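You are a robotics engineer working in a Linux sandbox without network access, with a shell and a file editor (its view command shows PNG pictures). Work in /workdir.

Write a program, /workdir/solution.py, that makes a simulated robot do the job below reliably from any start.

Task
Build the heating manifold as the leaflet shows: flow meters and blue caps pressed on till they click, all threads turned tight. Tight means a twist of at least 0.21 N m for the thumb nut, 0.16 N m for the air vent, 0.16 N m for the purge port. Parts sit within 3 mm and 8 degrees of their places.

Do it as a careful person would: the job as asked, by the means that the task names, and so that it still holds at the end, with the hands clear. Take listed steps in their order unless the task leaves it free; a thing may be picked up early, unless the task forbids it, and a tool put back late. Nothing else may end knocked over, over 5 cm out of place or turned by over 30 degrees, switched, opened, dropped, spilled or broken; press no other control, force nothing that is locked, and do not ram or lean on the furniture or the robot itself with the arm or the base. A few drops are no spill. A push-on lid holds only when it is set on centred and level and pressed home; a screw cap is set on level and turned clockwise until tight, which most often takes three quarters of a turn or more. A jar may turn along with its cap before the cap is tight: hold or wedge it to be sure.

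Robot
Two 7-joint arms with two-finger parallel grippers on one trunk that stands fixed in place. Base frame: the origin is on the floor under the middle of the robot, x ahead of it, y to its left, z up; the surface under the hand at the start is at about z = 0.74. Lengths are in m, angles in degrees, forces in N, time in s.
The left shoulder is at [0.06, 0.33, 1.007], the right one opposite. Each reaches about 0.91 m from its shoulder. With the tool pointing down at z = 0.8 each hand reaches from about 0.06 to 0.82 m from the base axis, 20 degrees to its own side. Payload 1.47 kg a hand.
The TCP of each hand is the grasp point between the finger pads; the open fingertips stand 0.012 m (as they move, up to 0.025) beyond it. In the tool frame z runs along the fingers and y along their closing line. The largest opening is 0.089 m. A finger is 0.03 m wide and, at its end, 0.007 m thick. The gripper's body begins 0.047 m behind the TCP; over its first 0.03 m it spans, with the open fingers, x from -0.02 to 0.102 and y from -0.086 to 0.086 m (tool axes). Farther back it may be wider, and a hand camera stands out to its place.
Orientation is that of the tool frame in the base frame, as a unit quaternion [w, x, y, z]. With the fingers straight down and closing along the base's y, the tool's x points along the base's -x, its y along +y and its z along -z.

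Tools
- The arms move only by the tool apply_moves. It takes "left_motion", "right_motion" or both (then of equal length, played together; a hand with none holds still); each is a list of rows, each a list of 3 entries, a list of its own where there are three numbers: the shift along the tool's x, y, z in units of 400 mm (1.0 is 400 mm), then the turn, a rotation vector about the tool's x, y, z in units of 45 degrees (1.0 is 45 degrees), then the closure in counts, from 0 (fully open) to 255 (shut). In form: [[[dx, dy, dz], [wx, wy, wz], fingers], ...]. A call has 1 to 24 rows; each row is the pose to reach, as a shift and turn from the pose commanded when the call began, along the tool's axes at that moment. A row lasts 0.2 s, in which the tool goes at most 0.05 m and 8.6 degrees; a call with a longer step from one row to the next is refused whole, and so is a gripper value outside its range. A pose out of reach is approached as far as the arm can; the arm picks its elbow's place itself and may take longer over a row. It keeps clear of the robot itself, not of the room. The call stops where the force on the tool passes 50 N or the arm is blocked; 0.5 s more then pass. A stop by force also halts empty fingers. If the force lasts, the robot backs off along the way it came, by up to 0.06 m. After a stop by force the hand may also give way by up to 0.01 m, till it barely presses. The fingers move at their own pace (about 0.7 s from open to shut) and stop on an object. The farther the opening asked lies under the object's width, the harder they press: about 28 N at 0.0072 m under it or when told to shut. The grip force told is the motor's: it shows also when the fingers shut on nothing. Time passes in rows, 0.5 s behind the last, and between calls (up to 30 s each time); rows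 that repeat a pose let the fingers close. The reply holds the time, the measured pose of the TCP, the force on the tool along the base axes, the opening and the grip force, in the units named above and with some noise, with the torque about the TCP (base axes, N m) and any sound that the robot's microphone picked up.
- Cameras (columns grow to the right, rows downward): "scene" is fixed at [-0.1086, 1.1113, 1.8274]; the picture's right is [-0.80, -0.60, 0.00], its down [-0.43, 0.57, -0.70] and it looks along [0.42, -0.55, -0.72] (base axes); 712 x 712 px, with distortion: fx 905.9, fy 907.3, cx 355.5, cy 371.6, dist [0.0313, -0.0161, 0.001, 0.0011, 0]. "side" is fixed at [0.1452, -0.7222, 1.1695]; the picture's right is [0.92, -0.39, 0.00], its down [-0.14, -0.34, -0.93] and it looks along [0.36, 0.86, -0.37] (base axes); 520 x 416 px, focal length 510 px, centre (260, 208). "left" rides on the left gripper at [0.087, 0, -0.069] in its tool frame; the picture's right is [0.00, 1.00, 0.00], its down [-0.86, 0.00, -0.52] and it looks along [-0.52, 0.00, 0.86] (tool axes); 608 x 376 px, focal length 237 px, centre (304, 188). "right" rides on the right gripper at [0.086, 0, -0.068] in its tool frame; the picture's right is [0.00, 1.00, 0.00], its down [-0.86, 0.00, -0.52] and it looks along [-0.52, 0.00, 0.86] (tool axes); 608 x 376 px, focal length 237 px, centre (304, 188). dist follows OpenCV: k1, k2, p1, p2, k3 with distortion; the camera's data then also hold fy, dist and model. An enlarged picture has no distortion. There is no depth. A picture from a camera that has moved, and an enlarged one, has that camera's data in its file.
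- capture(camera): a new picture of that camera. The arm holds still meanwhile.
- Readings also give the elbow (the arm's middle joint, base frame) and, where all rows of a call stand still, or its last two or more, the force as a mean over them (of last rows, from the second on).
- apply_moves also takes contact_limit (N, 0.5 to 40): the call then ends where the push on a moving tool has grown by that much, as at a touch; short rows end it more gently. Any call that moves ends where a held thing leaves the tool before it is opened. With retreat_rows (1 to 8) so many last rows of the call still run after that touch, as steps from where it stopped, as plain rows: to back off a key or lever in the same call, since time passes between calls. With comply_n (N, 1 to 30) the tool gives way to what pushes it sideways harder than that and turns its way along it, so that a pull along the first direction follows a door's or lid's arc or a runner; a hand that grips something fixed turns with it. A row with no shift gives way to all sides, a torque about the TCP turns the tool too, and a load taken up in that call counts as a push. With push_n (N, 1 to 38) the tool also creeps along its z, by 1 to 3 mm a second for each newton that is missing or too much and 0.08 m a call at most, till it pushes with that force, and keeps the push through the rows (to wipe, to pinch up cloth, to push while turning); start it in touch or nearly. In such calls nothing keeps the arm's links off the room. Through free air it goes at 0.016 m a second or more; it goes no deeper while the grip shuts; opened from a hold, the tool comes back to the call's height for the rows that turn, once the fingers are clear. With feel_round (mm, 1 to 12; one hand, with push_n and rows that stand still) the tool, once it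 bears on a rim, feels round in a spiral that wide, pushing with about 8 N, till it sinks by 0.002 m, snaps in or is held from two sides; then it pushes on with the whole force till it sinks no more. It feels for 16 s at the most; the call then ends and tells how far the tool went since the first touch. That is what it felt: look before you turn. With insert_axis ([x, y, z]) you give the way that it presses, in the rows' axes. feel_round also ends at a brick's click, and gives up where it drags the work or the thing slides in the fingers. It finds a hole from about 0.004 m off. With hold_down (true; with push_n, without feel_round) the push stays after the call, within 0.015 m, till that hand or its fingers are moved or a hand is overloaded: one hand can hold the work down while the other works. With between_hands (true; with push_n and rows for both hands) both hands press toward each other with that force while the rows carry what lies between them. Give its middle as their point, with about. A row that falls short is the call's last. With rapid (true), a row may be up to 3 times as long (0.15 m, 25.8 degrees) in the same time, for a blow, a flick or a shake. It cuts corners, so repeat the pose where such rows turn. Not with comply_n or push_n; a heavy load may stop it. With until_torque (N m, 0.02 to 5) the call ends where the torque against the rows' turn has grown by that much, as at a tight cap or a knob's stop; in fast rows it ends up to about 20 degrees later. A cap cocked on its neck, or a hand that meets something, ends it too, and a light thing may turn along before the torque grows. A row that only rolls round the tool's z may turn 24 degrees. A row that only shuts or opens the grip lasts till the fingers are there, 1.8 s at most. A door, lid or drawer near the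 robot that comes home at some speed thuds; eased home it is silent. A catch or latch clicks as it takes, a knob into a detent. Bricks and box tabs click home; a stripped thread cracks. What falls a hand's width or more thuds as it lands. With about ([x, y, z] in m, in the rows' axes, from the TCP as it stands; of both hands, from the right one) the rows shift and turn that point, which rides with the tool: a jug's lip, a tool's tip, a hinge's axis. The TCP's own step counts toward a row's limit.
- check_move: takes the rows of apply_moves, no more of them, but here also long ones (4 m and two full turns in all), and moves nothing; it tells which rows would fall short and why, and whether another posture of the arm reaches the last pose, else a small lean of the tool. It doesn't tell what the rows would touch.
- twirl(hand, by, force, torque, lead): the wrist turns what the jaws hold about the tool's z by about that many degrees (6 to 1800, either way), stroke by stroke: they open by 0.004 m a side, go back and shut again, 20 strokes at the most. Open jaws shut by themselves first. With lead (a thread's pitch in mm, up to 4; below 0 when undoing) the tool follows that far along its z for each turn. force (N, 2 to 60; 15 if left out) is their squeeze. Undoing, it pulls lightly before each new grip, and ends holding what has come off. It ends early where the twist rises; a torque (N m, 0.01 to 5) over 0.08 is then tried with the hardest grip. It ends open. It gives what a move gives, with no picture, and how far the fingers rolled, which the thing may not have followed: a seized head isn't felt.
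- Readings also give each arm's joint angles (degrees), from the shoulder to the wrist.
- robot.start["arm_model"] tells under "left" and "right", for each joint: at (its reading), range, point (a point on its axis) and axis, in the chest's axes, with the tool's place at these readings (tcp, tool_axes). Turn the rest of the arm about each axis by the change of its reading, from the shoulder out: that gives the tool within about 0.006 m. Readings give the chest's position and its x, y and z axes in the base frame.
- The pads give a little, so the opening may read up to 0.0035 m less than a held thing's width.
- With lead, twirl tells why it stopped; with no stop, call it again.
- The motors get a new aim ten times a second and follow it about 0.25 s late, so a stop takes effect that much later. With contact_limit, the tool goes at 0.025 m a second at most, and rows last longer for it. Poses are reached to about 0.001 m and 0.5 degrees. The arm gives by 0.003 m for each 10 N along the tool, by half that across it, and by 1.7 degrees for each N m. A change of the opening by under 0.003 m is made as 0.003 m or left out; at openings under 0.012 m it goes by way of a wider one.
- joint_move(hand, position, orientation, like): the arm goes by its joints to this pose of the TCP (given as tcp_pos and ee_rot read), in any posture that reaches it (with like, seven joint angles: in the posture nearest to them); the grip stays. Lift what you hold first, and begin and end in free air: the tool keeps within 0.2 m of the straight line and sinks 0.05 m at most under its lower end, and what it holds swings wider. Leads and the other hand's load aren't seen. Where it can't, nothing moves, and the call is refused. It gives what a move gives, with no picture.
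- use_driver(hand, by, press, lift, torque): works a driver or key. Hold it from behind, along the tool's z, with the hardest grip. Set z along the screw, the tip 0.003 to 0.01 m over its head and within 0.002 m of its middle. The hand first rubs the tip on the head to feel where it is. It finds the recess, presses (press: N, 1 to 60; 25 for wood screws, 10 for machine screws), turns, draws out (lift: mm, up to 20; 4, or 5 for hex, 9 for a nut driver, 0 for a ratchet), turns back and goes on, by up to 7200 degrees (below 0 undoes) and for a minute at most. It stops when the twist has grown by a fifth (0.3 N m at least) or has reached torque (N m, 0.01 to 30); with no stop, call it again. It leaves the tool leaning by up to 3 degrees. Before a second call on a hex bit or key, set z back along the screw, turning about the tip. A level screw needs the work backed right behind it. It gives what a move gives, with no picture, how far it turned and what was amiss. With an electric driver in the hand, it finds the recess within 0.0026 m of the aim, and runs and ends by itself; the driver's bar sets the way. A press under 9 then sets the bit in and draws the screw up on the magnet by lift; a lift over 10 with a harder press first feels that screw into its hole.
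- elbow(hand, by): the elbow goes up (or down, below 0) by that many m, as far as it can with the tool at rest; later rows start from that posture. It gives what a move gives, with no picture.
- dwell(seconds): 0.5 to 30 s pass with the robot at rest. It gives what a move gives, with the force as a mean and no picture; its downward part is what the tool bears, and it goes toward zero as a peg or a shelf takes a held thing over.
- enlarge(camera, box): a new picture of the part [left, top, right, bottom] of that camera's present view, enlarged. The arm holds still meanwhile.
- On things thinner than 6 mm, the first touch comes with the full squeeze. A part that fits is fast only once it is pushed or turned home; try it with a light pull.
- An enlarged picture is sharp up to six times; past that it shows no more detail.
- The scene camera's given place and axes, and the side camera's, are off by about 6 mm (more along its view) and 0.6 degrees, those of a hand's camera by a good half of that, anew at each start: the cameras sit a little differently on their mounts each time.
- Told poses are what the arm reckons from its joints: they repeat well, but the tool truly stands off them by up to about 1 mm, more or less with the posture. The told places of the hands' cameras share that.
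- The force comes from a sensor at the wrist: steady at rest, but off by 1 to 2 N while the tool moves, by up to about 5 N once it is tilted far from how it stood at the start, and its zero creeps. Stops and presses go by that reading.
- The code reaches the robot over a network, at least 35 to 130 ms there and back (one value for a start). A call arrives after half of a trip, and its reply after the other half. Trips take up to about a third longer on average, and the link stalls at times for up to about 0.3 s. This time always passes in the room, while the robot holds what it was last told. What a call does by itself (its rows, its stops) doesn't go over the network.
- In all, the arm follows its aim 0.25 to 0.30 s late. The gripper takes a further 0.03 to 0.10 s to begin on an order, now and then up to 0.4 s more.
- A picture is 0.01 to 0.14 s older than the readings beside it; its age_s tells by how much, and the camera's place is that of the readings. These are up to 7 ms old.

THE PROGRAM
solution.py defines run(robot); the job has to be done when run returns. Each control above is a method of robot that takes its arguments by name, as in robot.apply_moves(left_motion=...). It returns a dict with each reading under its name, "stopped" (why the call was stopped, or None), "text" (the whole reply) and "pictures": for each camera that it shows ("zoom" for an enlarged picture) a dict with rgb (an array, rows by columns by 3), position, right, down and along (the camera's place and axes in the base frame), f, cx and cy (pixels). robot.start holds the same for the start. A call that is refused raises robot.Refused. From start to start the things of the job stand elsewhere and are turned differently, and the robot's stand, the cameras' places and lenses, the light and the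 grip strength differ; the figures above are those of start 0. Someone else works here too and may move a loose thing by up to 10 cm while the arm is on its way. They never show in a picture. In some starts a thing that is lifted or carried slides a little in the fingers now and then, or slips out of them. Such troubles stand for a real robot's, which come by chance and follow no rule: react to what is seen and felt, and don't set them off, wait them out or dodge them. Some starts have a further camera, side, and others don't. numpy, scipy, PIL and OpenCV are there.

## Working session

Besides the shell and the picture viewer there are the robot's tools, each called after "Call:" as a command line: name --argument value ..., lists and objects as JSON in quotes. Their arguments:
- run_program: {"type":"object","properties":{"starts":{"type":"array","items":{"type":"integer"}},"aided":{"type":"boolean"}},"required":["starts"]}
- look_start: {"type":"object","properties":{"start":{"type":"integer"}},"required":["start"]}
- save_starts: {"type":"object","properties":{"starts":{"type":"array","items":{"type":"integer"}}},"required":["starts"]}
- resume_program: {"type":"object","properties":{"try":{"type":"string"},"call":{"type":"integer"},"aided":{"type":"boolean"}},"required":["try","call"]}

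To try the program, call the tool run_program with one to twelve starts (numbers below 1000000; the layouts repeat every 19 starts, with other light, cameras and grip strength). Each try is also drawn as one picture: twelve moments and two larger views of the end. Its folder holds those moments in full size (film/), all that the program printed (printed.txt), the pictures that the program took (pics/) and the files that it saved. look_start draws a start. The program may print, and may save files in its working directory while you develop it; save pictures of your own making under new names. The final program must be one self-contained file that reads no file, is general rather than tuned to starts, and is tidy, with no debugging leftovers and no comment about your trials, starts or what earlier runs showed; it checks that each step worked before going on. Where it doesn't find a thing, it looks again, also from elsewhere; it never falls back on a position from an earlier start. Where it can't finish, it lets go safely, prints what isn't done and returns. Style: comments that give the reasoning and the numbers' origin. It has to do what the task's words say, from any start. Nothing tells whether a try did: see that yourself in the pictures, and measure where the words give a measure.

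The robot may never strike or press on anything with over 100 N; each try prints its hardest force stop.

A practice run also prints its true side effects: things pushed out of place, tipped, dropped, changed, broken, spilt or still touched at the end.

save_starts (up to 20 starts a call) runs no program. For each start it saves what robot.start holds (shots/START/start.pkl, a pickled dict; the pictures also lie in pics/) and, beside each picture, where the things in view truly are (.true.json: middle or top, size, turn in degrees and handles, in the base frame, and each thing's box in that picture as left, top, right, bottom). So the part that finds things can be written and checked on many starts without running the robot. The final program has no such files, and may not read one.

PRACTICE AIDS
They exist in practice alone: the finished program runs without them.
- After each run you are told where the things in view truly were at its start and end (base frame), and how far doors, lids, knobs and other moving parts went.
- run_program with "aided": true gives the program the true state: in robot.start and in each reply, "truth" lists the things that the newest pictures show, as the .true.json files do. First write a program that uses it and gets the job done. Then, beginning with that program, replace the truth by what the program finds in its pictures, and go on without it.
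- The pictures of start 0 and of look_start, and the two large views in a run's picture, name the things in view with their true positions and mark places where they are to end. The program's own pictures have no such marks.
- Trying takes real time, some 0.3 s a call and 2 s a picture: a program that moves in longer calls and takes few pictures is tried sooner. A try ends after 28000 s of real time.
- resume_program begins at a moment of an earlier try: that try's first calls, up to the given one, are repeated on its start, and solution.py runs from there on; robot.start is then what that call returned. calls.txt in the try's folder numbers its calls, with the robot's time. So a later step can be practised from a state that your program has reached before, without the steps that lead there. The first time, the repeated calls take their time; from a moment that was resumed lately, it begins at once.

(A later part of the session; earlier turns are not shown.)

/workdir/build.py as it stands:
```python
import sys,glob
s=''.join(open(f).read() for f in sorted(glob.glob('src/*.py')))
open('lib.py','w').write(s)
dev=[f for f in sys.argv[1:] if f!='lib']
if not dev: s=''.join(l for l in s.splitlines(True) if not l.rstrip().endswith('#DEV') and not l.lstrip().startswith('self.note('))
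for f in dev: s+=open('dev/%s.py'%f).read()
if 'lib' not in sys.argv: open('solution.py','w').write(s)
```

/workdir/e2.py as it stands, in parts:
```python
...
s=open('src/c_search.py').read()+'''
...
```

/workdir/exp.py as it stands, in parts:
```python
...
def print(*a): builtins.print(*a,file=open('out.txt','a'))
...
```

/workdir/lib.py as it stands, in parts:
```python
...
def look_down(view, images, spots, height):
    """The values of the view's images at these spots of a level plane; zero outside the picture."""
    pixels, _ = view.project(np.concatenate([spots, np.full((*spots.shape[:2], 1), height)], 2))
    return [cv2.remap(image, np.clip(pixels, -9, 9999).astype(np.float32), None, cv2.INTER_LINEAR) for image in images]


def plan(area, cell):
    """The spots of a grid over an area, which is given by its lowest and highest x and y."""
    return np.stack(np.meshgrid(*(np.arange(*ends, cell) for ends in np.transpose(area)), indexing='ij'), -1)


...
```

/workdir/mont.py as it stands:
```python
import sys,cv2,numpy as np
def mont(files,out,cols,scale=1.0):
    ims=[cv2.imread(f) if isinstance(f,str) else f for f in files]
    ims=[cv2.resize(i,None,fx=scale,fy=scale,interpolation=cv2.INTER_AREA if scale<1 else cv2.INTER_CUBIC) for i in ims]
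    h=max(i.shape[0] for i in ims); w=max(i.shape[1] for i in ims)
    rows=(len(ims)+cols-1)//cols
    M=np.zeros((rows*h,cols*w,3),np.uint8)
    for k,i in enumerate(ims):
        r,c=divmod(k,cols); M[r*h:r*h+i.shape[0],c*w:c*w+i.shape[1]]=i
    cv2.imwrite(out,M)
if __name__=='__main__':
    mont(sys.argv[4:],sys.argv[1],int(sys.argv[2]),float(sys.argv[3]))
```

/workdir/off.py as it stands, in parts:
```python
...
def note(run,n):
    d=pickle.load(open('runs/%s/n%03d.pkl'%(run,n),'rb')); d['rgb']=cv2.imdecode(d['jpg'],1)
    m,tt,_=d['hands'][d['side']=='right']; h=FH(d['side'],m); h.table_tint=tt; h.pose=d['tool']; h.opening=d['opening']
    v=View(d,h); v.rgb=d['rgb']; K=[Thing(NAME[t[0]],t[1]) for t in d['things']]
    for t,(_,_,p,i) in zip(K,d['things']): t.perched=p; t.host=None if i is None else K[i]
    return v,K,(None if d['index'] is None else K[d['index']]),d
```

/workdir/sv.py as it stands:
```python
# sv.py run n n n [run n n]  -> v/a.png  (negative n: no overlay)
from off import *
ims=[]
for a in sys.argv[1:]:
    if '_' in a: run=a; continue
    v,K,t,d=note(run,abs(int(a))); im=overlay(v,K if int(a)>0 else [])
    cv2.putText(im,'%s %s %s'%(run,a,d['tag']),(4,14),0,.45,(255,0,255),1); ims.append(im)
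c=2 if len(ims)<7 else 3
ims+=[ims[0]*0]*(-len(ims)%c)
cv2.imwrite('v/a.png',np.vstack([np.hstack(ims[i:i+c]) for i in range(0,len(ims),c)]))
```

```bash
cd /workdir; cat src/g_work.py
```

```text
# ---------------------------------------------------------------- handling

# How far over its seat a part first meets its host, and how far over it the part rests unforced.
ENTRIES = {SUPPLY: (17, 0), RETURN: (17, 0), STRAP: (26, 0), NUT: (16, 7.5), METER: (12, 1), RING: (38, 0),
           INSERT: (12, 10.5), CAP: (26, 2.2), PURGE: (10, 7), VENT: (10, 7)}
# Where to try next if it lands beside its hole: the camera is least sure along the tool's x.
SEARCH = ((0, 0), (-1.5, 0), (1.5, 0), (-3, 0), (3, 0), (0, 1.5), (0, -1.5))


def lined_up(tool, in_hand, stop, kind):
    """The tool pose nearest to this one that has the held thing at a stop."""
    held = tool @ in_hand
    if kind.long:
        goal = min((stop @ spin for spin in spins(kind)), key=lambda goal: norm(rotation_vector(goal @ inv(held))))
    else:
        goal = pose(stop[:3, 3], (turn(*swing(held[:3, 2], stop[:3, 2])) @ held)[:3, :3])
    return goal @ inv(in_hand)


class Errand:
    """One planned move of one thing, carried out."""

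    def __init__(self, bench, thing, move):
        self.bench, self.thing, self.kind, self.move = bench, thing, thing.kind, move
        self.hand, self.host = move.hand, move.host
        self.grip = inv(thing.pose) @ move.take.tool
        # On the table the thing is let go as the planned hold has it, which may be leaning.
        self.seat = inv(self.host.pose) @ move.stop if self.host else move.give.tool @ inv(self.grip)
        fall = (move.give.tool @ inv(self.grip) - move.stop)[2, 3]
        self.entry, self.rest = ((0, 0) if not self.host else (STEMS[self.kind], fall) if self.host.kind is BLOCK
                                 else ENTRIES[self.kind])
        self.way_back = None        # the errand to where it came from, once it is in the hand
        self.free_force = None

    @property
    def others(self):
        return self.bench.apart_from([self.thing])

    @property
    def stop(self):
        return self.host.pose @ self.seat if self.host else self.seat

    @property
    def height(self):
        """Of the thing over its stop."""
        return self.thing.pose[2, 3] - self.stop[2, 3]

    @property
    def held_depth(self):
        """How far the thing can sink before it has left the fingers."""
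        return self.thing.corners[:, 2].max() - lowest_tip(self.hand.pose, self.hand.opening)

    def aim(self, height, offset=(0, 0)):
        """The tool pose that has the thing so high over its stop."""
        sideways = self.move.give.tool[:3, 1]
        return (shift(*(offset[0] * np.cross(UP, sideways) + offset[1] * sideways + height * UP))
                @ lined_up(self.move.give.tool, self.hand.in_hand, self.stop, self.kind))

    def trouble(self, what):
        return Trouble(f'the {self.kind.name} {what}')

    def missing(self, what):
        self.bench.doubt(self.thing)
        return self.trouble(what)

    def take(self):
        """Looks at the thing from just over it, where the fingers are about to go, and grips it."""
        hand, thing, take, planned = self.hand, self.thing, self.move.take, self.thing.pose
        self.bench.travel(hand, backed_off(take.tool, 80), take.opening)
        hand.asked, hand.heard = take.opening, ''
        hand.move(backed_off(take.tool, 45))
        view = hand.close_up(thing.corners)
        sure = sureness(thing, [view], self.others, 4)
        self.note('look', [view], sure, agreement(thing, [view], self.others), thing.middle - carry(planned, thing.kind.middle))
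        if sure < 0.25 - 0.07 * thing.doubts:
            thing.pose = planned
            raise self.missing('is not where it was')
        if self.kind.long or lies(thing.pose):
            tool = thing.pose @ inv(planned) @ take.tool
        else:
            tool = shift(*(thing.pose - planned)[:3, 3]) @ take.tool
        if norm(tool[:3, 3] - take.tool[:3, 3]) > 4 and np.isinf(Ground(self.others).squeeze(tool, take.opening, 0)):
            raise self.trouble('is too near to something for this grasp')
        hand.move(backed_off(tool, 35))
        hand.move(tool, contact_limit=8)
        error = inv(hand.pose) @ tool
        if norm(error[:3, 3]) > 3:
            raise self.trouble('could not be reached')
        hand.grip(0)
        if not (5 if self.move.rough else self.move.width - 6) < hand.opening < self.move.width + 4:
            raise self.missing(f'is not between the fingers, which shut to {hand.opening:.0f} mm')
        hand.load, hand.in_hand = thing, shift(error[0, 3], 0, error[2, 3]) @ inv(tool) @ thing.pose
        there = take._replace(tool=tool)
        self.way_back = Errand(self.bench, thing, self.move._replace(take=there, give=there, host=thing.host, stop=thing.pose))
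        thing.host, thing.perched, thing.doubts = None, False, 0

    def lift(self, by):
        """Pulls gently, so as not to lift what the thing may be stuck in; a bar itself weighs 6 N."""
        if self.hand.move(shift(z=by) @ self.hand.pose, contact_limit=14 if self.kind in BARS else 8):
            raise self.trouble('does not come free')

    def slide(self, view):
        """Works out from a picture how far the thing has slid in the fingers, and how it sits now.

        One picture does not tell a shift along its line of sight, but a thing slides the way
        that its weight pulls: down, or what was down when it was taken.  For slides under
        2 mm the grasp tells its place better than the picture does.
        """
        if self.move.rough:
            return 0
        hand, thing, fits = self.hand, self.thing, []
        earlier = -hand.pose[:3, :3] @ self.move.take.tool[2, :3]
        for way, by in product([-UP] + [earlier] * int(earlier[2] > -0.8), np.arange(0, max(self.held_depth, 10), 3)):
            guess = Thing(self.kind, shift(*way * by) @ thing.pose)
            frame = shift(*hand.at) @ turn(*swing(UP, way))
            support = fit([guess], [view], self.others, (0.15, 0.15, 2, 0.2, 0.2, 0.2), (2, 1, 0.5), frame)
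            by = (guess.middle - thing.middle) @ way
            score = support * agreement(guess, [view], self.others)[0] * (1 - 0.015 * min(abs(by), 10) - 0.1 * (by < -2))
            fits.append((score, support, by, way))
        score, support, by, way = max(fits, key=lambda entry: entry[0])
        self.note('hold', [view], support, by, way[2], *['%.1f:%.2f' % (entry[2], entry[0]) for entry in sorted(fits, key=lambda e: -e[0])[:4]])
        if support < 0.45 and self.host:
            raise self.trouble('sits badly in the fingers')
        if score < 0.25 or by < 1.8:
            return 0
        thing.pose = shift(*way * by) @ thing.pose
        hand.in_hand = inv(hand.pose) @ thing.pose
        return by

    def pick_up(self):
        """Lifts the thing so high that it cannot slide back into a hole, and looks whether it has come along."""
        hand, resting = self.hand, self.thing.corners
        self.lift(30 if self.kind.long else max(self.held_depth + 14, 30))
        try:
            if self.slide(hand.close_up(np.vstack([self.thing.corners, resting]), 2.2)) > 7:
                raise self.trouble('has slid too far in the fingers')
        except Trouble:
            hand.move(self.way_back.move.give.tool, contact_limit=3)
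            self.way_back.let_go()
            raise

    def drag(self):
        """Rolls or draws a bar along by the end that is held, high enough for the hexagon's corners."""
        hand, at = self.hand, self.thing.pose
        change = inv(at) @ self.move.stop
        hand.follow([shift(z=5) @ at @ shift(*change[:3, 3] * part) @ turn(*rotation_vector(change) * part) @ inv(hand.in_hand)
                     for part in np.linspace(0, 1, 16)], contact_limit=15)
        hand.move(shift(z=-5) @ hand.pose, contact_limit=4)

    def line_up(self):
        """One picture shows the thing in the fingers and its place just under it."""
        hand = self.hand
        for _ in range(4):
            hand.move(self.aim(self.entry + 8), contact_limit=8)
            view = hand.close_up(np.vstack([self.thing.corners, carry(self.stop, self.kind.corners)]), 2.2)
            was = self.stop
            if not self.slide(view):
                support = self.bench.refit(self.host, [view]) if self.host else 1
                self.note('line', [], support, (inv(hand.pose) @ (self.stop - was))[:3, 3])
                if support < 0.45:
                    raise Trouble(f'the {self.host.kind.name} is not where it was')
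                if norm((self.stop - was)[:3, 3]) < 2.5:
                    return
        raise self.trouble('does not keep still over its place')

    def bear_down(self, done, most, step, twist=0, patience=2):
        """Steps straight down till done(), with a push of about most at the hardest; returns whether done.

        Side forces, from a chamfer or from the arm's own give, are taken back by 0.3 mm for each N.
        A twist under load lets the part slide, since friction then acts round it and not along it.
        """
        lowest, stuck = np.inf, 0
        log = []  #DEV
        for _ in range(40):
            if done():
                break
            push = self.hand.force() - self.free_force
            log.append('%.1f/%.1f' % (self.height, push[2]))  #DEV
            sideways = np.clip(0.3 * push * (1, 1, 0), -1, 1)
            if push[2] < most - step:
                stopped = self.hand.nudge(sideways - step * UP)
            else:
                stuck, lowest = (0, self.height) if self.height < lowest - 0.4 else (stuck + 1, lowest)
                stopped = stuck >= patience or self.hand.nudge(
                    sideways, twist * np.array([0.5, 1, 1, 0.5, 0, -0.5, -1, -1, -0.5]), self.thing.middle)
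            if stopped or self.height < -3:     # then the fingers are sliding down the part
                break
        self.note('bear', [], *log, '|', self.height, self.hand.pose[:3, :3].T @ (self.thing.pose - self.stop)[:3, 3], self.hand.pose[:3, :3].T @ (self.hand.force() - self.free_force), self.hand.heard)
        return done()

    def sink(self):
        """Lets the thing down with a light push: feeling its way at each edge, and quickly in between."""
        level = self.entry - 5
        while True:
            level = max(level, self.rest + 0.5)
            self.bear_down(lambda: self.height < level, 4, 1.5, 8 * bool(self.host and not self.kind.long))
            if level == self.rest + 0.5 or self.height > level + 1.2:
                return
            self.hand.move(shift(z=self.rest - 1 - self.height) @ self.hand.pose, contact_limit=5)
            if self.height < self.rest + 1.5:
                return
            level = min(level - 1.5, self.height - 3)

    def lower(self):
        """Brings the thing over its stop and lowers it till it rests there."""
        hand = self.hand
        self.bench.travel(hand, self.aim(self.entry + 20))
        for offset in SEARCH:
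            self.line_up()
            hand.move(self.aim(self.entry + 4, offset), contact_limit=8)
            self.free_force = hand.force()
            self.sink()
            self.note('down', [], self.height, hand.force() - self.free_force, hand.opening)
            if self.height < self.rest + 2.5 or not self.host:
                return
            self.lift(self.entry + 6 - self.height)
        raise self.trouble('does not go in')

    def regrip(self):
        """Takes the resting thing anew if it has slid, so that pushes and turns go along its axis."""
        hand = self.hand
        point = carry(self.thing.pose, (0, 0, HOLDS[self.kind].tips))
        tool = pinch(self.thing, point, pose(rotation=hand.pose[:3, :3]), point[2], width=self.move.width)[0]
        if norm(tool[:3, 3] - hand.at) > 2:
            self.note('regrip', [], tool[:3, 3] - hand.at)
            hand.load = None
            hand.grip(self.move.give.opening)
            hand.move(tool, contact_limit=8)
            hand.grip(0)
            hand.load, hand.in_hand = self.thing, inv(hand.pose) @ self.thing.pose

    def press(self):
        """A push fit takes 35 N at most (task text), so a part that is down and bears more has clicked before."""
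        clicked = self.bear_down(lambda: 'snap' in self.hand.heard or 'click' in self.hand.heard, 40, 2.5, patience=1)
        return clicked or abs(self.height) < 1.5 and (self.hand.force() - self.free_force)[2] > 36

    def click(self):
        """Presses the part on as it is held; if the grip is too weak for that, with the fingertips on its top."""
        if self.press():
            return True
        hand, thing = self.hand, self.thing
        self.let_go()
        hand.grip(2)
        gap = lowest_tip(hand.pose, 2) - thing.corners[:, 2].max()
        hand.load, hand.in_hand = thing, inv(hand.pose) @ shift(z=gap) @ thing.pose
        hand.move(shift(z=self.rest + 2 - gap) @ hand.pose, contact_limit=5)
        clicked = self.press()
        hand.move(shift(z=8) @ hand.pose)
        return clicked

    def wring(self):
        self.bear_down(lambda: self.height < -1, 10, 2.5, 16)
        return self.height < 1

    def screw(self):
        hand, start, seated = self.hand, self.hand.at[2], self.hand.at[2] - self.height
        torque, lead = (0.32, 1.25) if self.kind is NUT else (0.25, 1.0)
        hand.load, rolled = None, 0
        for _ in range(5):
            stopped = hand.call('twirl', hand=hand.side, by=900, force=15, torque=torque, lead=lead)
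            hand.asked, rolled = hand.opening, rolled + hand.reply['fingers rolled']
            self.note('twirl', [], hand.at[2] - seated, rolled, stopped)
            if stopped:
                return 'torque asked for' in stopped
            hand.move(shift(z=max(start - lead * rolled / 360, seated) - hand.at[2]) @ hand.pose)
        return False

    def let_go(self):
        hand, thing = self.hand, self.thing
        hand.load, self.way_back = None, None
        thing.pose = lined_up(hand.pose, hand.in_hand, self.stop, self.kind) @ hand.in_hand if self.host else self.move.stop
        thing.host = self.host
        thing.perched = not self.host and thing.corners[:, 2].min() > 2
        hand.grip(max(self.move.give.opening, hand.opening + 4))
        hand.move(backed_off(hand.pose, 50))

    def inspect(self):
        """Looks at the thing that has just been put down; returns whether it is as low as it should be."""
        thing = self.thing
        view = self.hand.close_up(thing.corners, 2.2)
        if not self.host:       # it may have rolled, and one that was turned over may have fallen either way
            turned = abs(self.grip[2, :3] @ self.move.take.tool[2, :3] - self.move.stop[2, 2]) > 0.5
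            sure = sureness(thing, [view], self.others, 6)
            self.note('rests', [view], sure, turned, thing.middle - carry(self.stop, self.kind.middle))
            if (turned or self.move.rough or sure < 0.45) and not self.bench.examine(thing):
                raise self.missing('has not stayed where it was put')
            return True
        self.bench.refit(self.host, [view])
        play, fits = 1.5 if self.kind.long else 0.4, []
        for height in (0, 3, 6, 9):
            guess = Thing(self.kind, shift(z=height) @ thing.pose)
            support = fit([guess], [view], self.others, (play, play, 0.6, 0.2, 0.2, 1 if self.kind.long else 20), (1, 0.5))
            fits.append((support * agreement(guess, [view], self.others)[0], support, guess.pose - thing.pose))
        self.note('inspect', [view], *['%.1f:%.2f/%.2f' % (c[2, 3], a, b) for a, b, c in fits], fits[0][2][:2, 3])
        score, support, change = max(fits, key=lambda entry: entry[0])
        if support < 0.55:
            raise self.missing('does not show in its place')
        if change[2, 3] > 2.8 and score > 1.15 * fits[0][0]:
            thing.pose = thing.pose + change
            return False
        if self.kind.long:
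            thing.pose = shift(z=-fits[0][2][2, 3]) @ (thing.pose + fits[0][2])
        return self.kind not in BARS or self.centred()

    def centred(self):
        """The clips do not hold a bar lengthwise, so it is measured against the plate at one end."""
        bar, views = self.thing, self.bench.peer(carry(self.host.pose, (self.seat[0, 3], STUD_OUT, 50)), [], 1)
        on_plate = [thing for thing in self.bench.group(self.host) if thing is not bar]
        fit(on_plate, views, self.bench.apart_from(on_plate), (0.3, 3, 0.1, 0.01, 0.01, 0.05), (4, 2, 1, 0.5), self.host.pose)
        fit([bar], views, self.others, (0.3, 3, 0.1, 0.01, 0.01, 0.05), (4, 2, 1, 0.5), bar.pose)
        self.note('centred', views, (inv(self.stop) @ bar.pose)[:3, 3])
        return abs((inv(self.stop) @ bar.pose)[1, 3]) < 2

    def run(self, finish=None):
        """Does the move; returns whether the thing then is home at its stop."""
        try:
            in_place = finish and self.thing.host is self.host      # left half done by an earlier errand
            self.take()
            if in_place:
                self.free_force = self.hand.force()
            elif self.move.rough and self.kind in BARS:
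                self.drag()
            else:
                self.pick_up()
                self.lower()
            if finish:
                self.way_back = None
                self.regrip()
            home = finish(self) if finish else True
            self.let_go()
            return self.inspect() and home
        except Exception:
            self.back_out()
            raise

    def put_back(self):
        """Returns the thing to where it came from: high over everything and gently, since the map is in doubt."""
        hand, back = self.hand, self.way_back
        self.lift(max(130 - self.thing.corners[:, 2].min(), 5))
        self.bench.cross(hand, back.aim(0), over_table=130)
        if not hand.move(back.aim(back.entry + 20), contact_limit=5):
            back.lower()
        back.let_go()

    def back_out(self):
        """Gets the hand free and clear after a trouble, and notes where to seek a thing that got loose."""
        hand, thing = self.hand, self.thing
        hand.spoilt.append((self.move.give if self.way_back else self.move.take).tool)
        if hand.load and self.way_back:
            with suppress(Trouble):
                self.put_back()
        if hand.load:
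            with suppress(Trouble):
                hand.move(shift(z=-thing.corners[:, 2].min()) @ hand.pose, contact_limit=4)
        if hand.load or hand.opening < 3 and thing in self.bench.things:
            thing.pose = shift(z=-thing.corners[:, 2].min()) @ thing.pose
            for errand in (self.way_back, self):
                if errand and errand.host and norm((errand.stop - thing.pose)[:2, 3]) < 40:
                    thing.pose, thing.host = shift(z=errand.rest * (errand.host.kind is not BLOCK)) @ errand.stop, errand.host
            self.bench.doubt(thing)
        hand.load = None
        hand.grip(max(hand.opening + 6, self.move.width + 7))
        hand.move(backed_off(hand.pose, 30))
        hand.move(shift(z=max(200 - hand.at[2], 0)) @ hand.pose)


# ------------------------------------------------------------------- the job

class Step(NamedTuple):
    kind: Kind
    host: Kind
    seat: np.ndarray        # in the host's frame
    finish: object = None


STUDS = (STUD_OUT, -STUD_OUT)
STEPS = [Step(SUPPLY, PLATE, shift(-BAR_SIDEWAYS, 0, BAR_HEIGHT)), Step(RETURN, PLATE, shift(BAR_SIDEWAYS, 0, BAR_HEIGHT)),
         *(Step(STRAP, PLATE, shift(0, y, 48) @ turn(z=90)) for y in STUDS),
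         *(Step(NUT, PLATE, shift(0, y, 58), Errand.screw) for y in STUDS),
         *(Step(METER, SUPPLY, shift(0, y, 18), Errand.click) for y in PORTS[:3]),
         *(Step(RING, SUPPLY, shift(0, y, 38)) for y in PORTS[:3]),
         *(Step(INSERT, RETURN, shift(0, y, 18), Errand.wring) for y in PORTS[:3]),
         *(Step(CAP, RETURN, shift(0, y, 20), Errand.click) for y in PORTS[:3]),
         Step(PURGE, RETURN, shift(0, PORTS[3], 20), Errand.screw), Step(VENT, SUPPLY, shift(0, PORTS[3], 20), Errand.screw)]


class Fitter(Bench):
    """Works through the leaflet's steps."""

    def open_steps(self):
        return [step for step in STEPS if not any(thing.step is step for thing in self.things)]

    def planner(self, thing, without=None):
        return Planner(thing, self.hands, self.apart_from([without]), self.spots)

    def choose(self, step, host):
        """The thing to move next for a step, and how."""
        seat = host.pose @ step.seat
        loose = [thing for thing in self.all(step.kind) if not thing.step]
        if not loose:
            raise Trouble(f'no {step.kind.name} is in sight')
        loose = [thing for thing in loose if thing.host is host] or loose
        movable = [thing for thing in self.things if thing.kind in HOLDS and not thing.step]
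        underside = Thing(step.kind, seat).surface(3, -UP)[0]
        # First to go aside is what is in the part's place, what rests unsurely on something else,
        # and what twice would not go home: it may be the wrong way up.
        in_the_way = [thing for thing in neighbours(host, movable, 0) if not thing.host and Ground([thing]).over(underside, 4) < 2]
        in_the_way += [thing for thing in movable if thing.perched and any(thing is part or lies_on(thing, part) for part in loose)]
        in_the_way += [thing for thing in loose if thing.setbacks > 1]
        for thing in in_the_way:
            if move := self.planner(thing).aside():
                return thing, move
        _, move, thing = min([(*self.planner(thing).toward(host, seat), thing) for thing in loose], key=lambda plan: plan[0])
        if move:
            return thing, move
        # None can be got there as it lies.  What hems it in goes to where there is more room, or it does itself.
        for thing in loose:
            hemming = [] if self.planner(thing).takes(thing.pose) else [
                other for other in neighbours(thing, movable, 40) if self.planner(thing, other).takes(thing.pose)]
            for other in hemming + [thing]:
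                if move := self.planner(other).aside():
                    return other, move
        for thing in loose:     # or it may not lie as it is thought to
            if not self.examine(thing):
                self.doubt(thing)
        raise Trouble(f'there is no way to get at the {step.kind.name}')

    def advance(self, step):
        """Makes one move toward a step."""
        if not self.all(step.host):
            raise Trouble(f'the {step.host.name} is not in sight')
        host = self.all(step.host)[0]
        thing, move = self.choose(step, host)
        self.note('plan', thing, [], move.hand.side, thing.middle, move.cost, move.host and move.host.kind.name, move.stop[:2, 3], [round(np.degrees(np.arcsin(reach.tool[2, 0]))) for reach in (move.take, move.give)], move.width)
        if move.host is not host:
            suspect, thing.setbacks = thing.setbacks, 0
            Errand(self, thing, move).run()
            thing.moves += 1
            if suspect:
                self.examine(thing)
        elif Errand(self, thing, move).run(step.finish):
            thing.step = step
        else:
            thing.setbacks += 1
            self.note('NOT HOME', thing, [])

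    def build(self):
        """Goes on till all steps are done, or one has taken twenty moves or looks without success."""
        efforts = Counter()
        while steps := self.open_steps():
            efforts[id(steps[0])] += 1
            if efforts[id(steps[0])] > 20:
                return
            try:
                self.advance(steps[0])
            except Exception as trouble:
                self.note('TROUBLE', None, [], trouble if isinstance(trouble, Trouble) else traceback.format_exc()[-700:])
                print(f'Looking again: {trouble}.')
                with suppress(Trouble):
                    self.review()


def run(robot):
    fitter = Fitter(robot)
    try:
        fitter.survey()
        fitter.build()
    except Exception as trouble:        # an errand that fails has put its part down by now
        say(traceback.format_exc()[-700:])  #DEV
        print(f'Stopped: {trouble}.')
    for hand in fitter.hands:
        with suppress(Trouble):
            fitter.cross(hand, hand.park)
    left = fitter.open_steps()
    print('Not fitted: ' + ', '.join(step.kind.name for step in left) if left else 'The manifold is built.')
```

```bash
cd /workdir; python3 sv.py 043_start100 -1 -2 -3 -4 -5 -6 -7 -8 -9
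```

```text
(no output)
```

View /workdir/v/a.png

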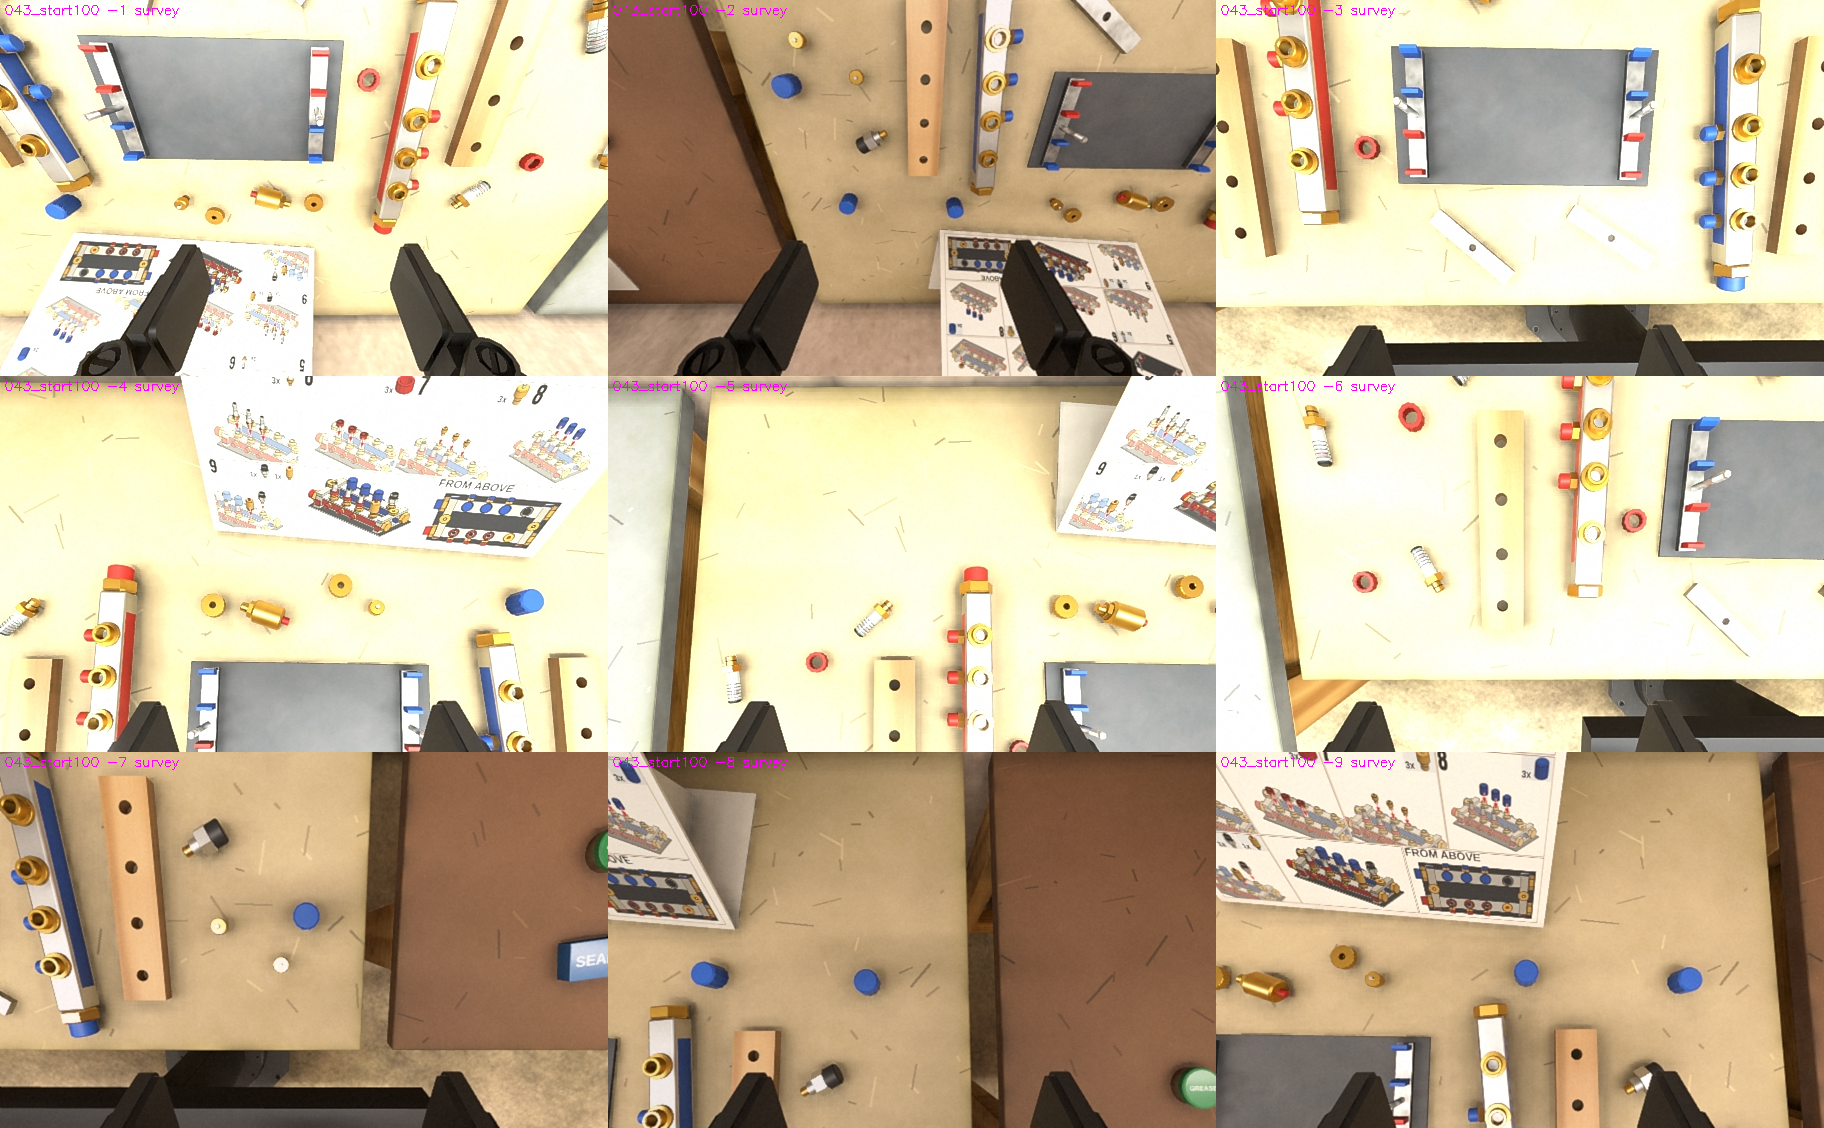

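```bash
cd /workdir; cat > t50.py <<'EOF'
from off import *
for n in range(1,11):
    v,K,t,d=note('043_start100',n)
    spots = plan([(250, -300), (650, 700)], 8)
    c=look_down(v,[v.image],spots,0)[0].reshape(-1,3); c=c[c.min(1)>0]
    print(n,d['side'],v.hand.table_tint,np.percentile(c,[30,50,70,90],axis=0).round().tolist(), (v.image>240).mean((0,1)))
for r in sorted(glob.glob('runs/043*')):
    out=[]
    for n in (3,7):
        v,K,t,d=note(r[5:],n)
        spots = plan([(250, -300), (650, 700)], 8)
        c=look_down(v,[v.image],spots,0)[0].reshape(-1,3); c=c[c.min(1)>0]
        out+=[v.hand.table_tint,np.percentile(c,65,axis=0).round()]
    print(r,*out)
EOF
python3 t50.py; ls shots | head -100 | tr '\n' ' '; ls shots/2000 shots/2000/pics; ls t*.py | tr '\n' ' '
```

```text
1 left [ 0.02 -0.1   5.58] [[206.0, 180.0, 163.0], [254.0, 247.0, 194.0], [255.0, 254.0, 215.0], [255.0, 255.0, 236.0]] [0.63 0.57 0.14]
2 right [ 0.16 -0.27  5.21] [[159.0, 134.0, 99.0], [188.0, 157.0, 116.0], [200.0, 168.0, 125.0], [217.0, 181.0, 137.0]] [0.04 0.   0.  ]
3 left [ 0.02 -0.1   5.58] [[224.0, 200.0, 170.0], [254.0, 254.0, 211.0], [255.0, 255.0, 228.0], [255.0, 255.0, 245.0]] [0.58 0.5  0.11]
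4 left [ 0.02 -0.1   5.58] [[190.0, 180.0, 165.0], [254.0, 243.0, 193.0], [255.0, 254.0, 215.0], [255.0, 255.0, 231.0]] [0.72 0.65 0.21]
5 left [ 0.02 -0.1   5.58] [[223.0, 193.0, 178.0], [254.0, 251.0, 198.0], [255.0, 254.0, 220.0], [255.0, 255.0, 232.0]] [0.7  0.64 0.1 ]
6 left [ 0.02 -0.1   5.58] [[254.0, 250.0, 196.0], [254.0, 254.0, 225.0], [255.0, 255.0, 238.0], [255.0, 255.0, 251.0]] [0.7  0.64 0.2 ]
7 right [ 0.16 -0.27  5.21] [[192.0, 161.0, 122.0], [211.0, 179.0, 134.0], [219.0, 186.0, 140.0], [232.0, 196.0, 148.0]] [0.03 0.01 0.  ]
8 right [ 0.16 -0.27  5.21] [[173.0, 146.0, 111.0], [195.0, 165.0, 124.0], [201.0, 170.0, 128.0], [210.0, 178.0, 134.0]] [0. 0. 0.]
9 right [ 0.16 -0.27  5.21] [[150.0, 124.0, 103.0], [199.0, 168.0, 126.0], [218.0, 184.0, 138.0], [231.0, 196.0, 149.0]] [0.14 0.11 0.01]
10 right [ 0.16 -0.27  5.21] [[167.0, 141.0, 105.0], [194.0, 163.0, 122.0], [206.0, 174.0, 130.0], [216.0, 183.0, 139.0]] [0. 0. 0.]
runs/043_start100 [ 0.02 -0.1   5.58] [255. 255. 225.] [ 0.16 -0.27  5.21] [217. 184. 138.]
runs/043_start101 [ 0.17 -0.32  5.25] [217. 180. 128.] [ 0.18 -0.32  5.22] [216. 177. 126.]
runs/043_start102 [ 0.11 -0.24  5.22] [198. 176. 136.] [ 0.13 -0.27  5.24] [214. 186. 141.]
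runs/043_start103 [ 0.11 -0.22  5.33] [232. 205. 162.] [ 0.1  -0.23  5.21] [201. 180. 142.]
runs/043_start104 [ 0.09 -0.24  5.27] [195. 174. 136.] [ 0.13 -0.27  5.22] [205. 179. 134.]
runs/043_start105 [ 0.16 -0.25  5.24] [219. 184. 142.] [ 0.13 -0.26  5.27] [222. 194. 149.]
runs/043_start106 [ 0.15 -0.24  5.19] [207. 176. 137.] [ 0.13 -0.25  5.2 ] [181. 157. 121.]
runs/043_start107 [ 0.15 -0.29  5.22] [194. 163. 119.] [ 0.14 -0.27  5.19] [199. 171. 129.]
runs/043_start108 [ 0.12 -0.23  5.31] [228. 200. 157.] [ 0.11 -0.24  5.18] [196. 175. 134.]
runs/043_start109 [ 0.04 -0.19  5.17] [175. 168. 137.] [ 0.06 -0.2   5.18] [196. 183. 149.]
runs/043_start110 [ 0.17 -0.26  5.34] [231. 194. 149.] [ 0.13 -0.24  5.27] [229. 199. 155.]
runs/043_start111 [ 0.16 -0.27  5.3 ] [227. 191. 142.] [ 0.17 -0.3   5.2 ] [231. 193. 141.]
0 1 10 11 12 13 14 15 16 17 18 2 2000 2001 2002 2003 2004 2005 2006 2007 2008 2009 2010 2011 2012 2013 2014 2015 2016 2017 2018 2019 2020 2021 2022 2023 2024 2025 2026 2027 2028 2029 2030 2031 2032 2033 2034 2035 2036 2037 2038 2039 2040 2041 2042 2043 2044 2045 2046 2047 2048 2049 2050 2051 2052 2053 2054 2055 2056 2057 2058 3 4 43 5 6 7 8 9 shots/2000:
pics
start.pkl

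shots/2000/pics:
000_left.json
000_left.png
000_left.true.json
000_right.json
000_right.png
000_right.true.json
000_scene.json
000_scene.png
000_scene.true.json
000_side.json
000_side.png
000_side.true.json
t1.py t10.py t11.py t12.py t13.py t14.py t15.py t16.py t17.py t18.py t19.py t2.py t20.py t21.py t22.py t23.py t24.py t25.py t26.py t3.py t30.py t31.py t32.py t33.py t34.py t35.py t36.py t37.py t38.py t39.py t4.py t40.py t41.py t42.py t43.py t44.py t45.py t46.py t47.py t48.py t49.py t5.py t50.py t51.py t6.py t7.py t8.py t9.py top.py 
```

```bash
cd /workdir; cat > t52.py <<'EOF'
import cv2,glob,numpy as np,sys
R=[]
for f in glob.glob('shots/*/pics/000_left.png')+glob.glob('shots/*/pics/000_right.png'):
    im=cv2.imread(f)[:240,:,::-1].astype(float)
    p=np.percentile(im.reshape(-1,3),70,axis=0)
    lap=cv2.Laplacian(im[...,1],cv2.CV_64F); 
    R.append((p[1],f,p,(im>245).mean((0,1)),np.median(abs(lap))))
R.sort(key=lambda r:r[0])
np.set_printoptions(precision=2,suppress=True)
print(len(R))
for r in R[:8]+R[-12:]: print(*r[1:])
print(np.percentile([r[0] for r in R],[1,5,25,50,75,95,99]))
EOF
python3 t52.py; cat shots/2000/pics/000_left.json; ls runs/043_start100 | head -20; ls runs/043_start100/pics | head
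```

```text
158
shots/2031/pics/000_left.png [157. 133. 107.] [0. 0. 0.] 4.0
shots/2010/pics/000_left.png [168. 143. 106.] [0. 0. 0.] 3.0
shots/2056/pics/000_right.png [170. 143. 103.] [0. 0. 0.] 2.0
shots/2029/pics/000_right.png [166. 145. 107.] [0. 0. 0.] 2.0
shots/7/pics/000_right.png [173. 145. 105.] [0. 0. 0.] 5.0
shots/2036/pics/000_left.png [165. 146. 111.] [0.01 0.01 0.01] 4.0
shots/2017/pics/000_right.png [170. 146. 108.] [0. 0. 0.] 4.0
shots/2004/pics/000_right.png [170. 147. 105.] [0. 0. 0.] 3.0
shots/2055/pics/000_left.png [228. 202. 157.] [0.13 0.03 0.02] 2.0
shots/2000/pics/000_right.png [233. 202. 152.] [0.19 0.04 0.01] 5.0
shots/9/pics/000_left.png [224. 203. 154.] [0.04 0.02 0.01] 3.0
shots/16/pics/000_left.png [233. 203. 154.] [0.13 0.02 0.02] 6.0
shots/13/pics/000_left.png [220. 204. 162.] [0.01 0.01 0.  ] 5.0
shots/2049/pics/000_left.png [219. 205. 163.] [0.01 0.01 0.01] 5.0
shots/2027/pics/000_left.png [248. 206. 159.] [0.34 0.01 0.01] 3.0
shots/1/pics/000_left.png [254. 206. 152.] [0.47 0.03 0.02] 3.0
shots/2005/pics/000_left.png [235. 207. 162.] [0.09 0.02 0.02] 2.0
shots/3/pics/000_left.png [253. 208. 136.] [0.4  0.04 0.01] 4.0
shots/2028/pics/000_left.png [252. 213. 159.] [0.37 0.   0.  ] 3.0
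shots/2022/pics/000_left.png [242. 219. 176.] [0.25 0.06 0.03] 3.0
[143.   150.4  162.   173.   184.75 203.15 210.15]
{"position": [0.2947, 0.2616, 1.1686], "right": [-0.0014, 1.0, 0.001], "down": [0.8559, 0.0006, 0.5171], "along": [0.5171, 0.0016, -0.8559], "f": 237.3, "cx": 304.0, "cy": 188.0, "age_s": 0.045}calls.txt
film
film.png
n001.pkl
n002.pkl
n003.pkl
n004.pkl
n005.pkl
n006.pkl
n007.pkl
n008.pkl
n009.pkl
n010.pkl
n011.pkl
n012.pkl
n013.pkl
n014.pkl
n015.pkl
n016.pkl
n017.pkl
000_left.json
000_left.png
000_right.json
000_right.png
000_scene.json
000_scene.png
000_side.json
000_side.png
010_zoom.json
010_zoom.png
```

```bash
cd /workdir
python3 - <<'EOF'
import cv2,numpy as np
ims=[cv2.imread('runs/043_start100/pics/000_%s.png'%c) for c in ('left','right','side','scene')]
ims=[cv2.resize(i,(int(i.shape[1]*376/i.shape[0]),376)) for i in ims]
cv2.imwrite('v/a.png',np.hstack(ims))
EOF
df -h /workdir | tail -1; du -sh runs shots
```

```text
/dev/vda        252G  8.7G   73G  11% /
6.6G	runs
405M	shots
```

View /workdir/v/a.png

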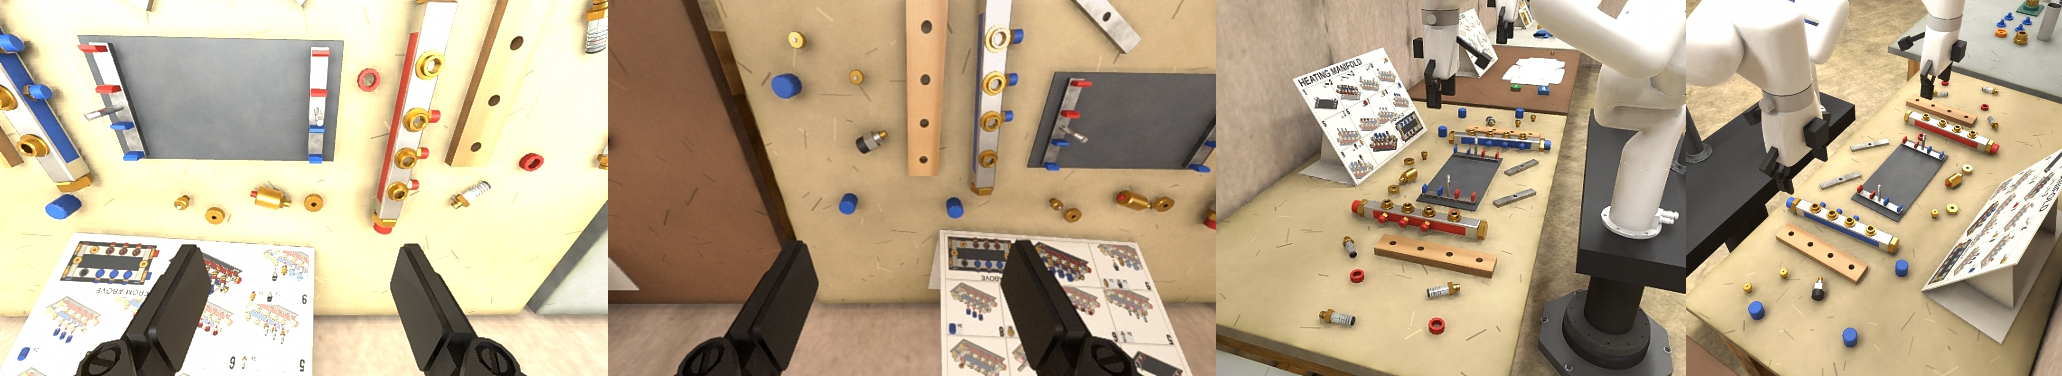

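Call:
save_starts --starts '[3000,3001,3002,3003,3004,3005,3006,3007,3008,3009,3010,3011,3012,3013,3014,3015,3016,3017,3018,3019]'

```text
shots/3000: start.pkl, pics/000_scene.true.json, pics/000_right.true.json, pics/000_left.true.json, pics/000_side.true.json
shots/3001: start.pkl, pics/000_scene.true.json, pics/000_right.true.json, pics/000_left.true.json, pics/000_side.true.json
shots/3002: start.pkl, pics/000_scene.true.json, pics/000_right.true.json, pics/000_left.true.json, pics/000_side.true.json
shots/3003: start.pkl, pics/000_scene.true.json, pics/000_right.true.json, pics/000_left.true.json, pics/000_side.true.json
shots/3004: start.pkl, pics/000_scene.true.json, pics/000_right.true.json, pics/000_left.true.json, pics/000_side.true.json
shots/3005: start.pkl, pics/000_scene.true.json, pics/000_right.true.json, pics/000_left.true.json, pics/000_side.true.json
shots/3006: start.pkl, pics/000_scene.true.json, pics/000_right.true.json, pics/000_left.true.json, pics/000_side.true.json
shots/3007: start.pkl, pics/000_scene.true.json, pics/000_right.true.json, pics/000_left.true.json, pics/000_side.true.json
shots/3008: start.pkl, pics/000_scene.true.json, pics/000_right.true.json, pics/000_left.true.json, pics/000_side.true.json
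shots/3009: start.pkl, pics/000_scene.true.json, pics/000_right.true.json, pics/000_left.true.json, pics/000_side.true.json
shots/3010: start.pkl, pics/000_scene.true.json, pics/000_right.true.json, pics/000_left.true.json, pics/000_side.true.json
shots/3011: start.pkl, pics/000_scene.true.json, pics/000_right.true.json, pics/000_left.true.json, pics/000_side.true.json
shots/3012: start.pkl, pics/000_scene.true.json, pics/000_right.true.json, pics/000_left.true.json, pics/000_side.true.json
shots/3013: start.pkl, pics/000_scene.true.json, pics/000_right.true.json, pics/000_left.true.json, pics/000_side.true.json
shots/3014: start.pkl, pics/000_scene.true.json, pics/000_right.true.json, pics/000_left.true.json, pics/000_side.true.json
shots/3015: start.pkl, pics/000_scene.true.json, pics/000_right.true.json, pics/000_left.true.json, pics/000_side.true.json
shots/3016: start.pkl, pics/000_scene.true.json, pics/000_right.true.json, pics/000_left.true.json, pics/000_side.true.json
shots/3017: start.pkl, pics/000_scene.true.json, pics/000_right.true.json, pics/000_left.true.json, pics/000_side.true.json
shots/3018: start.pkl, pics/000_scene.true.json, pics/000_right.true.json, pics/000_left.true.json, pics/000_side.true.json
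shots/3019: start.pkl, pics/000_scene.true.json, pics/000_right.true.json, pics/000_left.true.json, pics/000_side.true.json
```

Call:
save_starts --starts '[3020,3021,3022,3023,3024,3025,3026,3027,3028,3029,3030,3031,3032,3033,3034,3035,3036,3037,3038,3039]'

```text
shots/3020: start.pkl, pics/000_scene.true.json, pics/000_right.true.json, pics/000_left.true.json, pics/000_side.true.json
shots/3021: start.pkl, pics/000_scene.true.json, pics/000_right.true.json, pics/000_left.true.json, pics/000_side.true.json
shots/3022: start.pkl, pics/000_scene.true.json, pics/000_right.true.json, pics/000_left.true.json, pics/000_side.true.json
shots/3023: start.pkl, pics/000_scene.true.json, pics/000_right.true.json, pics/000_left.true.json, pics/000_side.true.json
shots/3024: start.pkl, pics/000_scene.true.json, pics/000_right.true.json, pics/000_left.true.json, pics/000_side.true.json
shots/3025: start.pkl, pics/000_scene.true.json, pics/000_right.true.json, pics/000_left.true.json, pics/000_side.true.json
shots/3026: start.pkl, pics/000_scene.true.json, pics/000_right.true.json, pics/000_left.true.json, pics/000_side.true.json
shots/3027: start.pkl, pics/000_scene.true.json, pics/000_right.true.json, pics/000_left.true.json, pics/000_side.true.json
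shots/3028: start.pkl, pics/000_scene.true.json, pics/000_right.true.json, pics/000_left.true.json, pics/000_side.true.json
shots/3029: start.pkl, pics/000_scene.true.json, pics/000_right.true.json, pics/000_left.true.json, pics/000_side.true.json
shots/3030: start.pkl, pics/000_scene.true.json, pics/000_right.true.json, pics/000_left.true.json, pics/000_side.true.json
shots/3031: start.pkl, pics/000_scene.true.json, pics/000_right.true.json, pics/000_left.true.json, pics/000_side.true.json
shots/3032: start.pkl, pics/000_scene.true.json, pics/000_right.true.json, pics/000_left.true.json, pics/000_side.true.json
shots/3033: start.pkl, pics/000_scene.true.json, pics/000_right.true.json, pics/000_left.true.json, pics/000_side.true.json
shots/3034: start.pkl, pics/000_scene.true.json, pics/000_right.true.json, pics/000_left.true.json, pics/000_side.true.json
shots/3035: start.pkl, pics/000_scene.true.json, pics/000_right.true.json, pics/000_left.true.json, pics/000_side.true.json
shots/3036: start.pkl, pics/000_scene.true.json, pics/000_right.true.json, pics/000_left.true.json, pics/000_side.true.json
shots/3037: start.pkl, pics/000_scene.true.json, pics/000_right.true.json, pics/000_left.true.json, pics/000_side.true.json
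shots/3038: start.pkl, pics/000_scene.true.json, pics/000_right.true.json, pics/000_left.true.json, pics/000_side.true.json
shots/3039: start.pkl, pics/000_scene.true.json, pics/000_right.true.json, pics/000_left.true.json, pics/000_side.true.json
```

Call:
save_starts --starts '[3040,3041,3042,3043,3044,3045,3046,3047,3048,3049,3050,3051,3052,3053,3054,3055,3056,3057,3058,3059]'

```text
shots/3040: start.pkl, pics/000_scene.true.json, pics/000_right.true.json, pics/000_left.true.json, pics/000_side.true.json
shots/3041: start.pkl, pics/000_scene.true.json, pics/000_right.true.json, pics/000_left.true.json, pics/000_side.true.json
shots/3042: start.pkl, pics/000_scene.true.json, pics/000_right.true.json, pics/000_left.true.json, pics/000_side.true.json
shots/3043: start.pkl, pics/000_scene.true.json, pics/000_right.true.json, pics/000_left.true.json, pics/000_side.true.json
shots/3044: start.pkl, pics/000_scene.true.json, pics/000_right.true.json, pics/000_left.true.json, pics/000_side.true.json
shots/3045: start.pkl, pics/000_scene.true.json, pics/000_right.true.json, pics/000_left.true.json, pics/000_side.true.json
shots/3046: start.pkl, pics/000_scene.true.json, pics/000_right.true.json, pics/000_left.true.json, pics/000_side.true.json
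shots/3047: start.pkl, pics/000_scene.true.json, pics/000_right.true.json, pics/000_left.true.json, pics/000_side.true.json
shots/3048: start.pkl, pics/000_scene.true.json, pics/000_right.true.json, pics/000_left.true.json, pics/000_side.true.json
shots/3049: start.pkl, pics/000_scene.true.json, pics/000_right.true.json, pics/000_left.true.json, pics/000_side.true.json
shots/3050: start.pkl, pics/000_scene.true.json, pics/000_right.true.json, pics/000_left.true.json, pics/000_side.true.json
shots/3051: start.pkl, pics/000_scene.true.json, pics/000_right.true.json, pics/000_left.true.json, pics/000_side.true.json
shots/3052: start.pkl, pics/000_scene.true.json, pics/000_right.true.json, pics/000_left.true.json, pics/000_side.true.json
shots/3053: start.pkl, pics/000_scene.true.json, pics/000_right.true.json, pics/000_left.true.json, pics/000_side.true.json
shots/3054: start.pkl, pics/000_scene.true.json, pics/000_right.true.json, pics/000_left.true.json, pics/000_side.true.json
shots/3055: start.pkl, pics/000_scene.true.json, pics/000_right.true.json, pics/000_left.true.json, pics/000_side.true.json
shots/3056: start.pkl, pics/000_scene.true.json, pics/000_right.true.json, pics/000_left.true.json, pics/000_side.true.json
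shots/3057: start.pkl, pics/000_scene.true.json, pics/000_right.true.json, pics/000_left.true.json, pics/000_side.true.json
shots/3058: start.pkl, pics/000_scene.true.json, pics/000_right.true.json, pics/000_left.true.json, pics/000_side.true.json
shots/3059: start.pkl, pics/000_scene.true.json, pics/000_right.true.json, pics/000_left.true.json, pics/000_side.true.json
```

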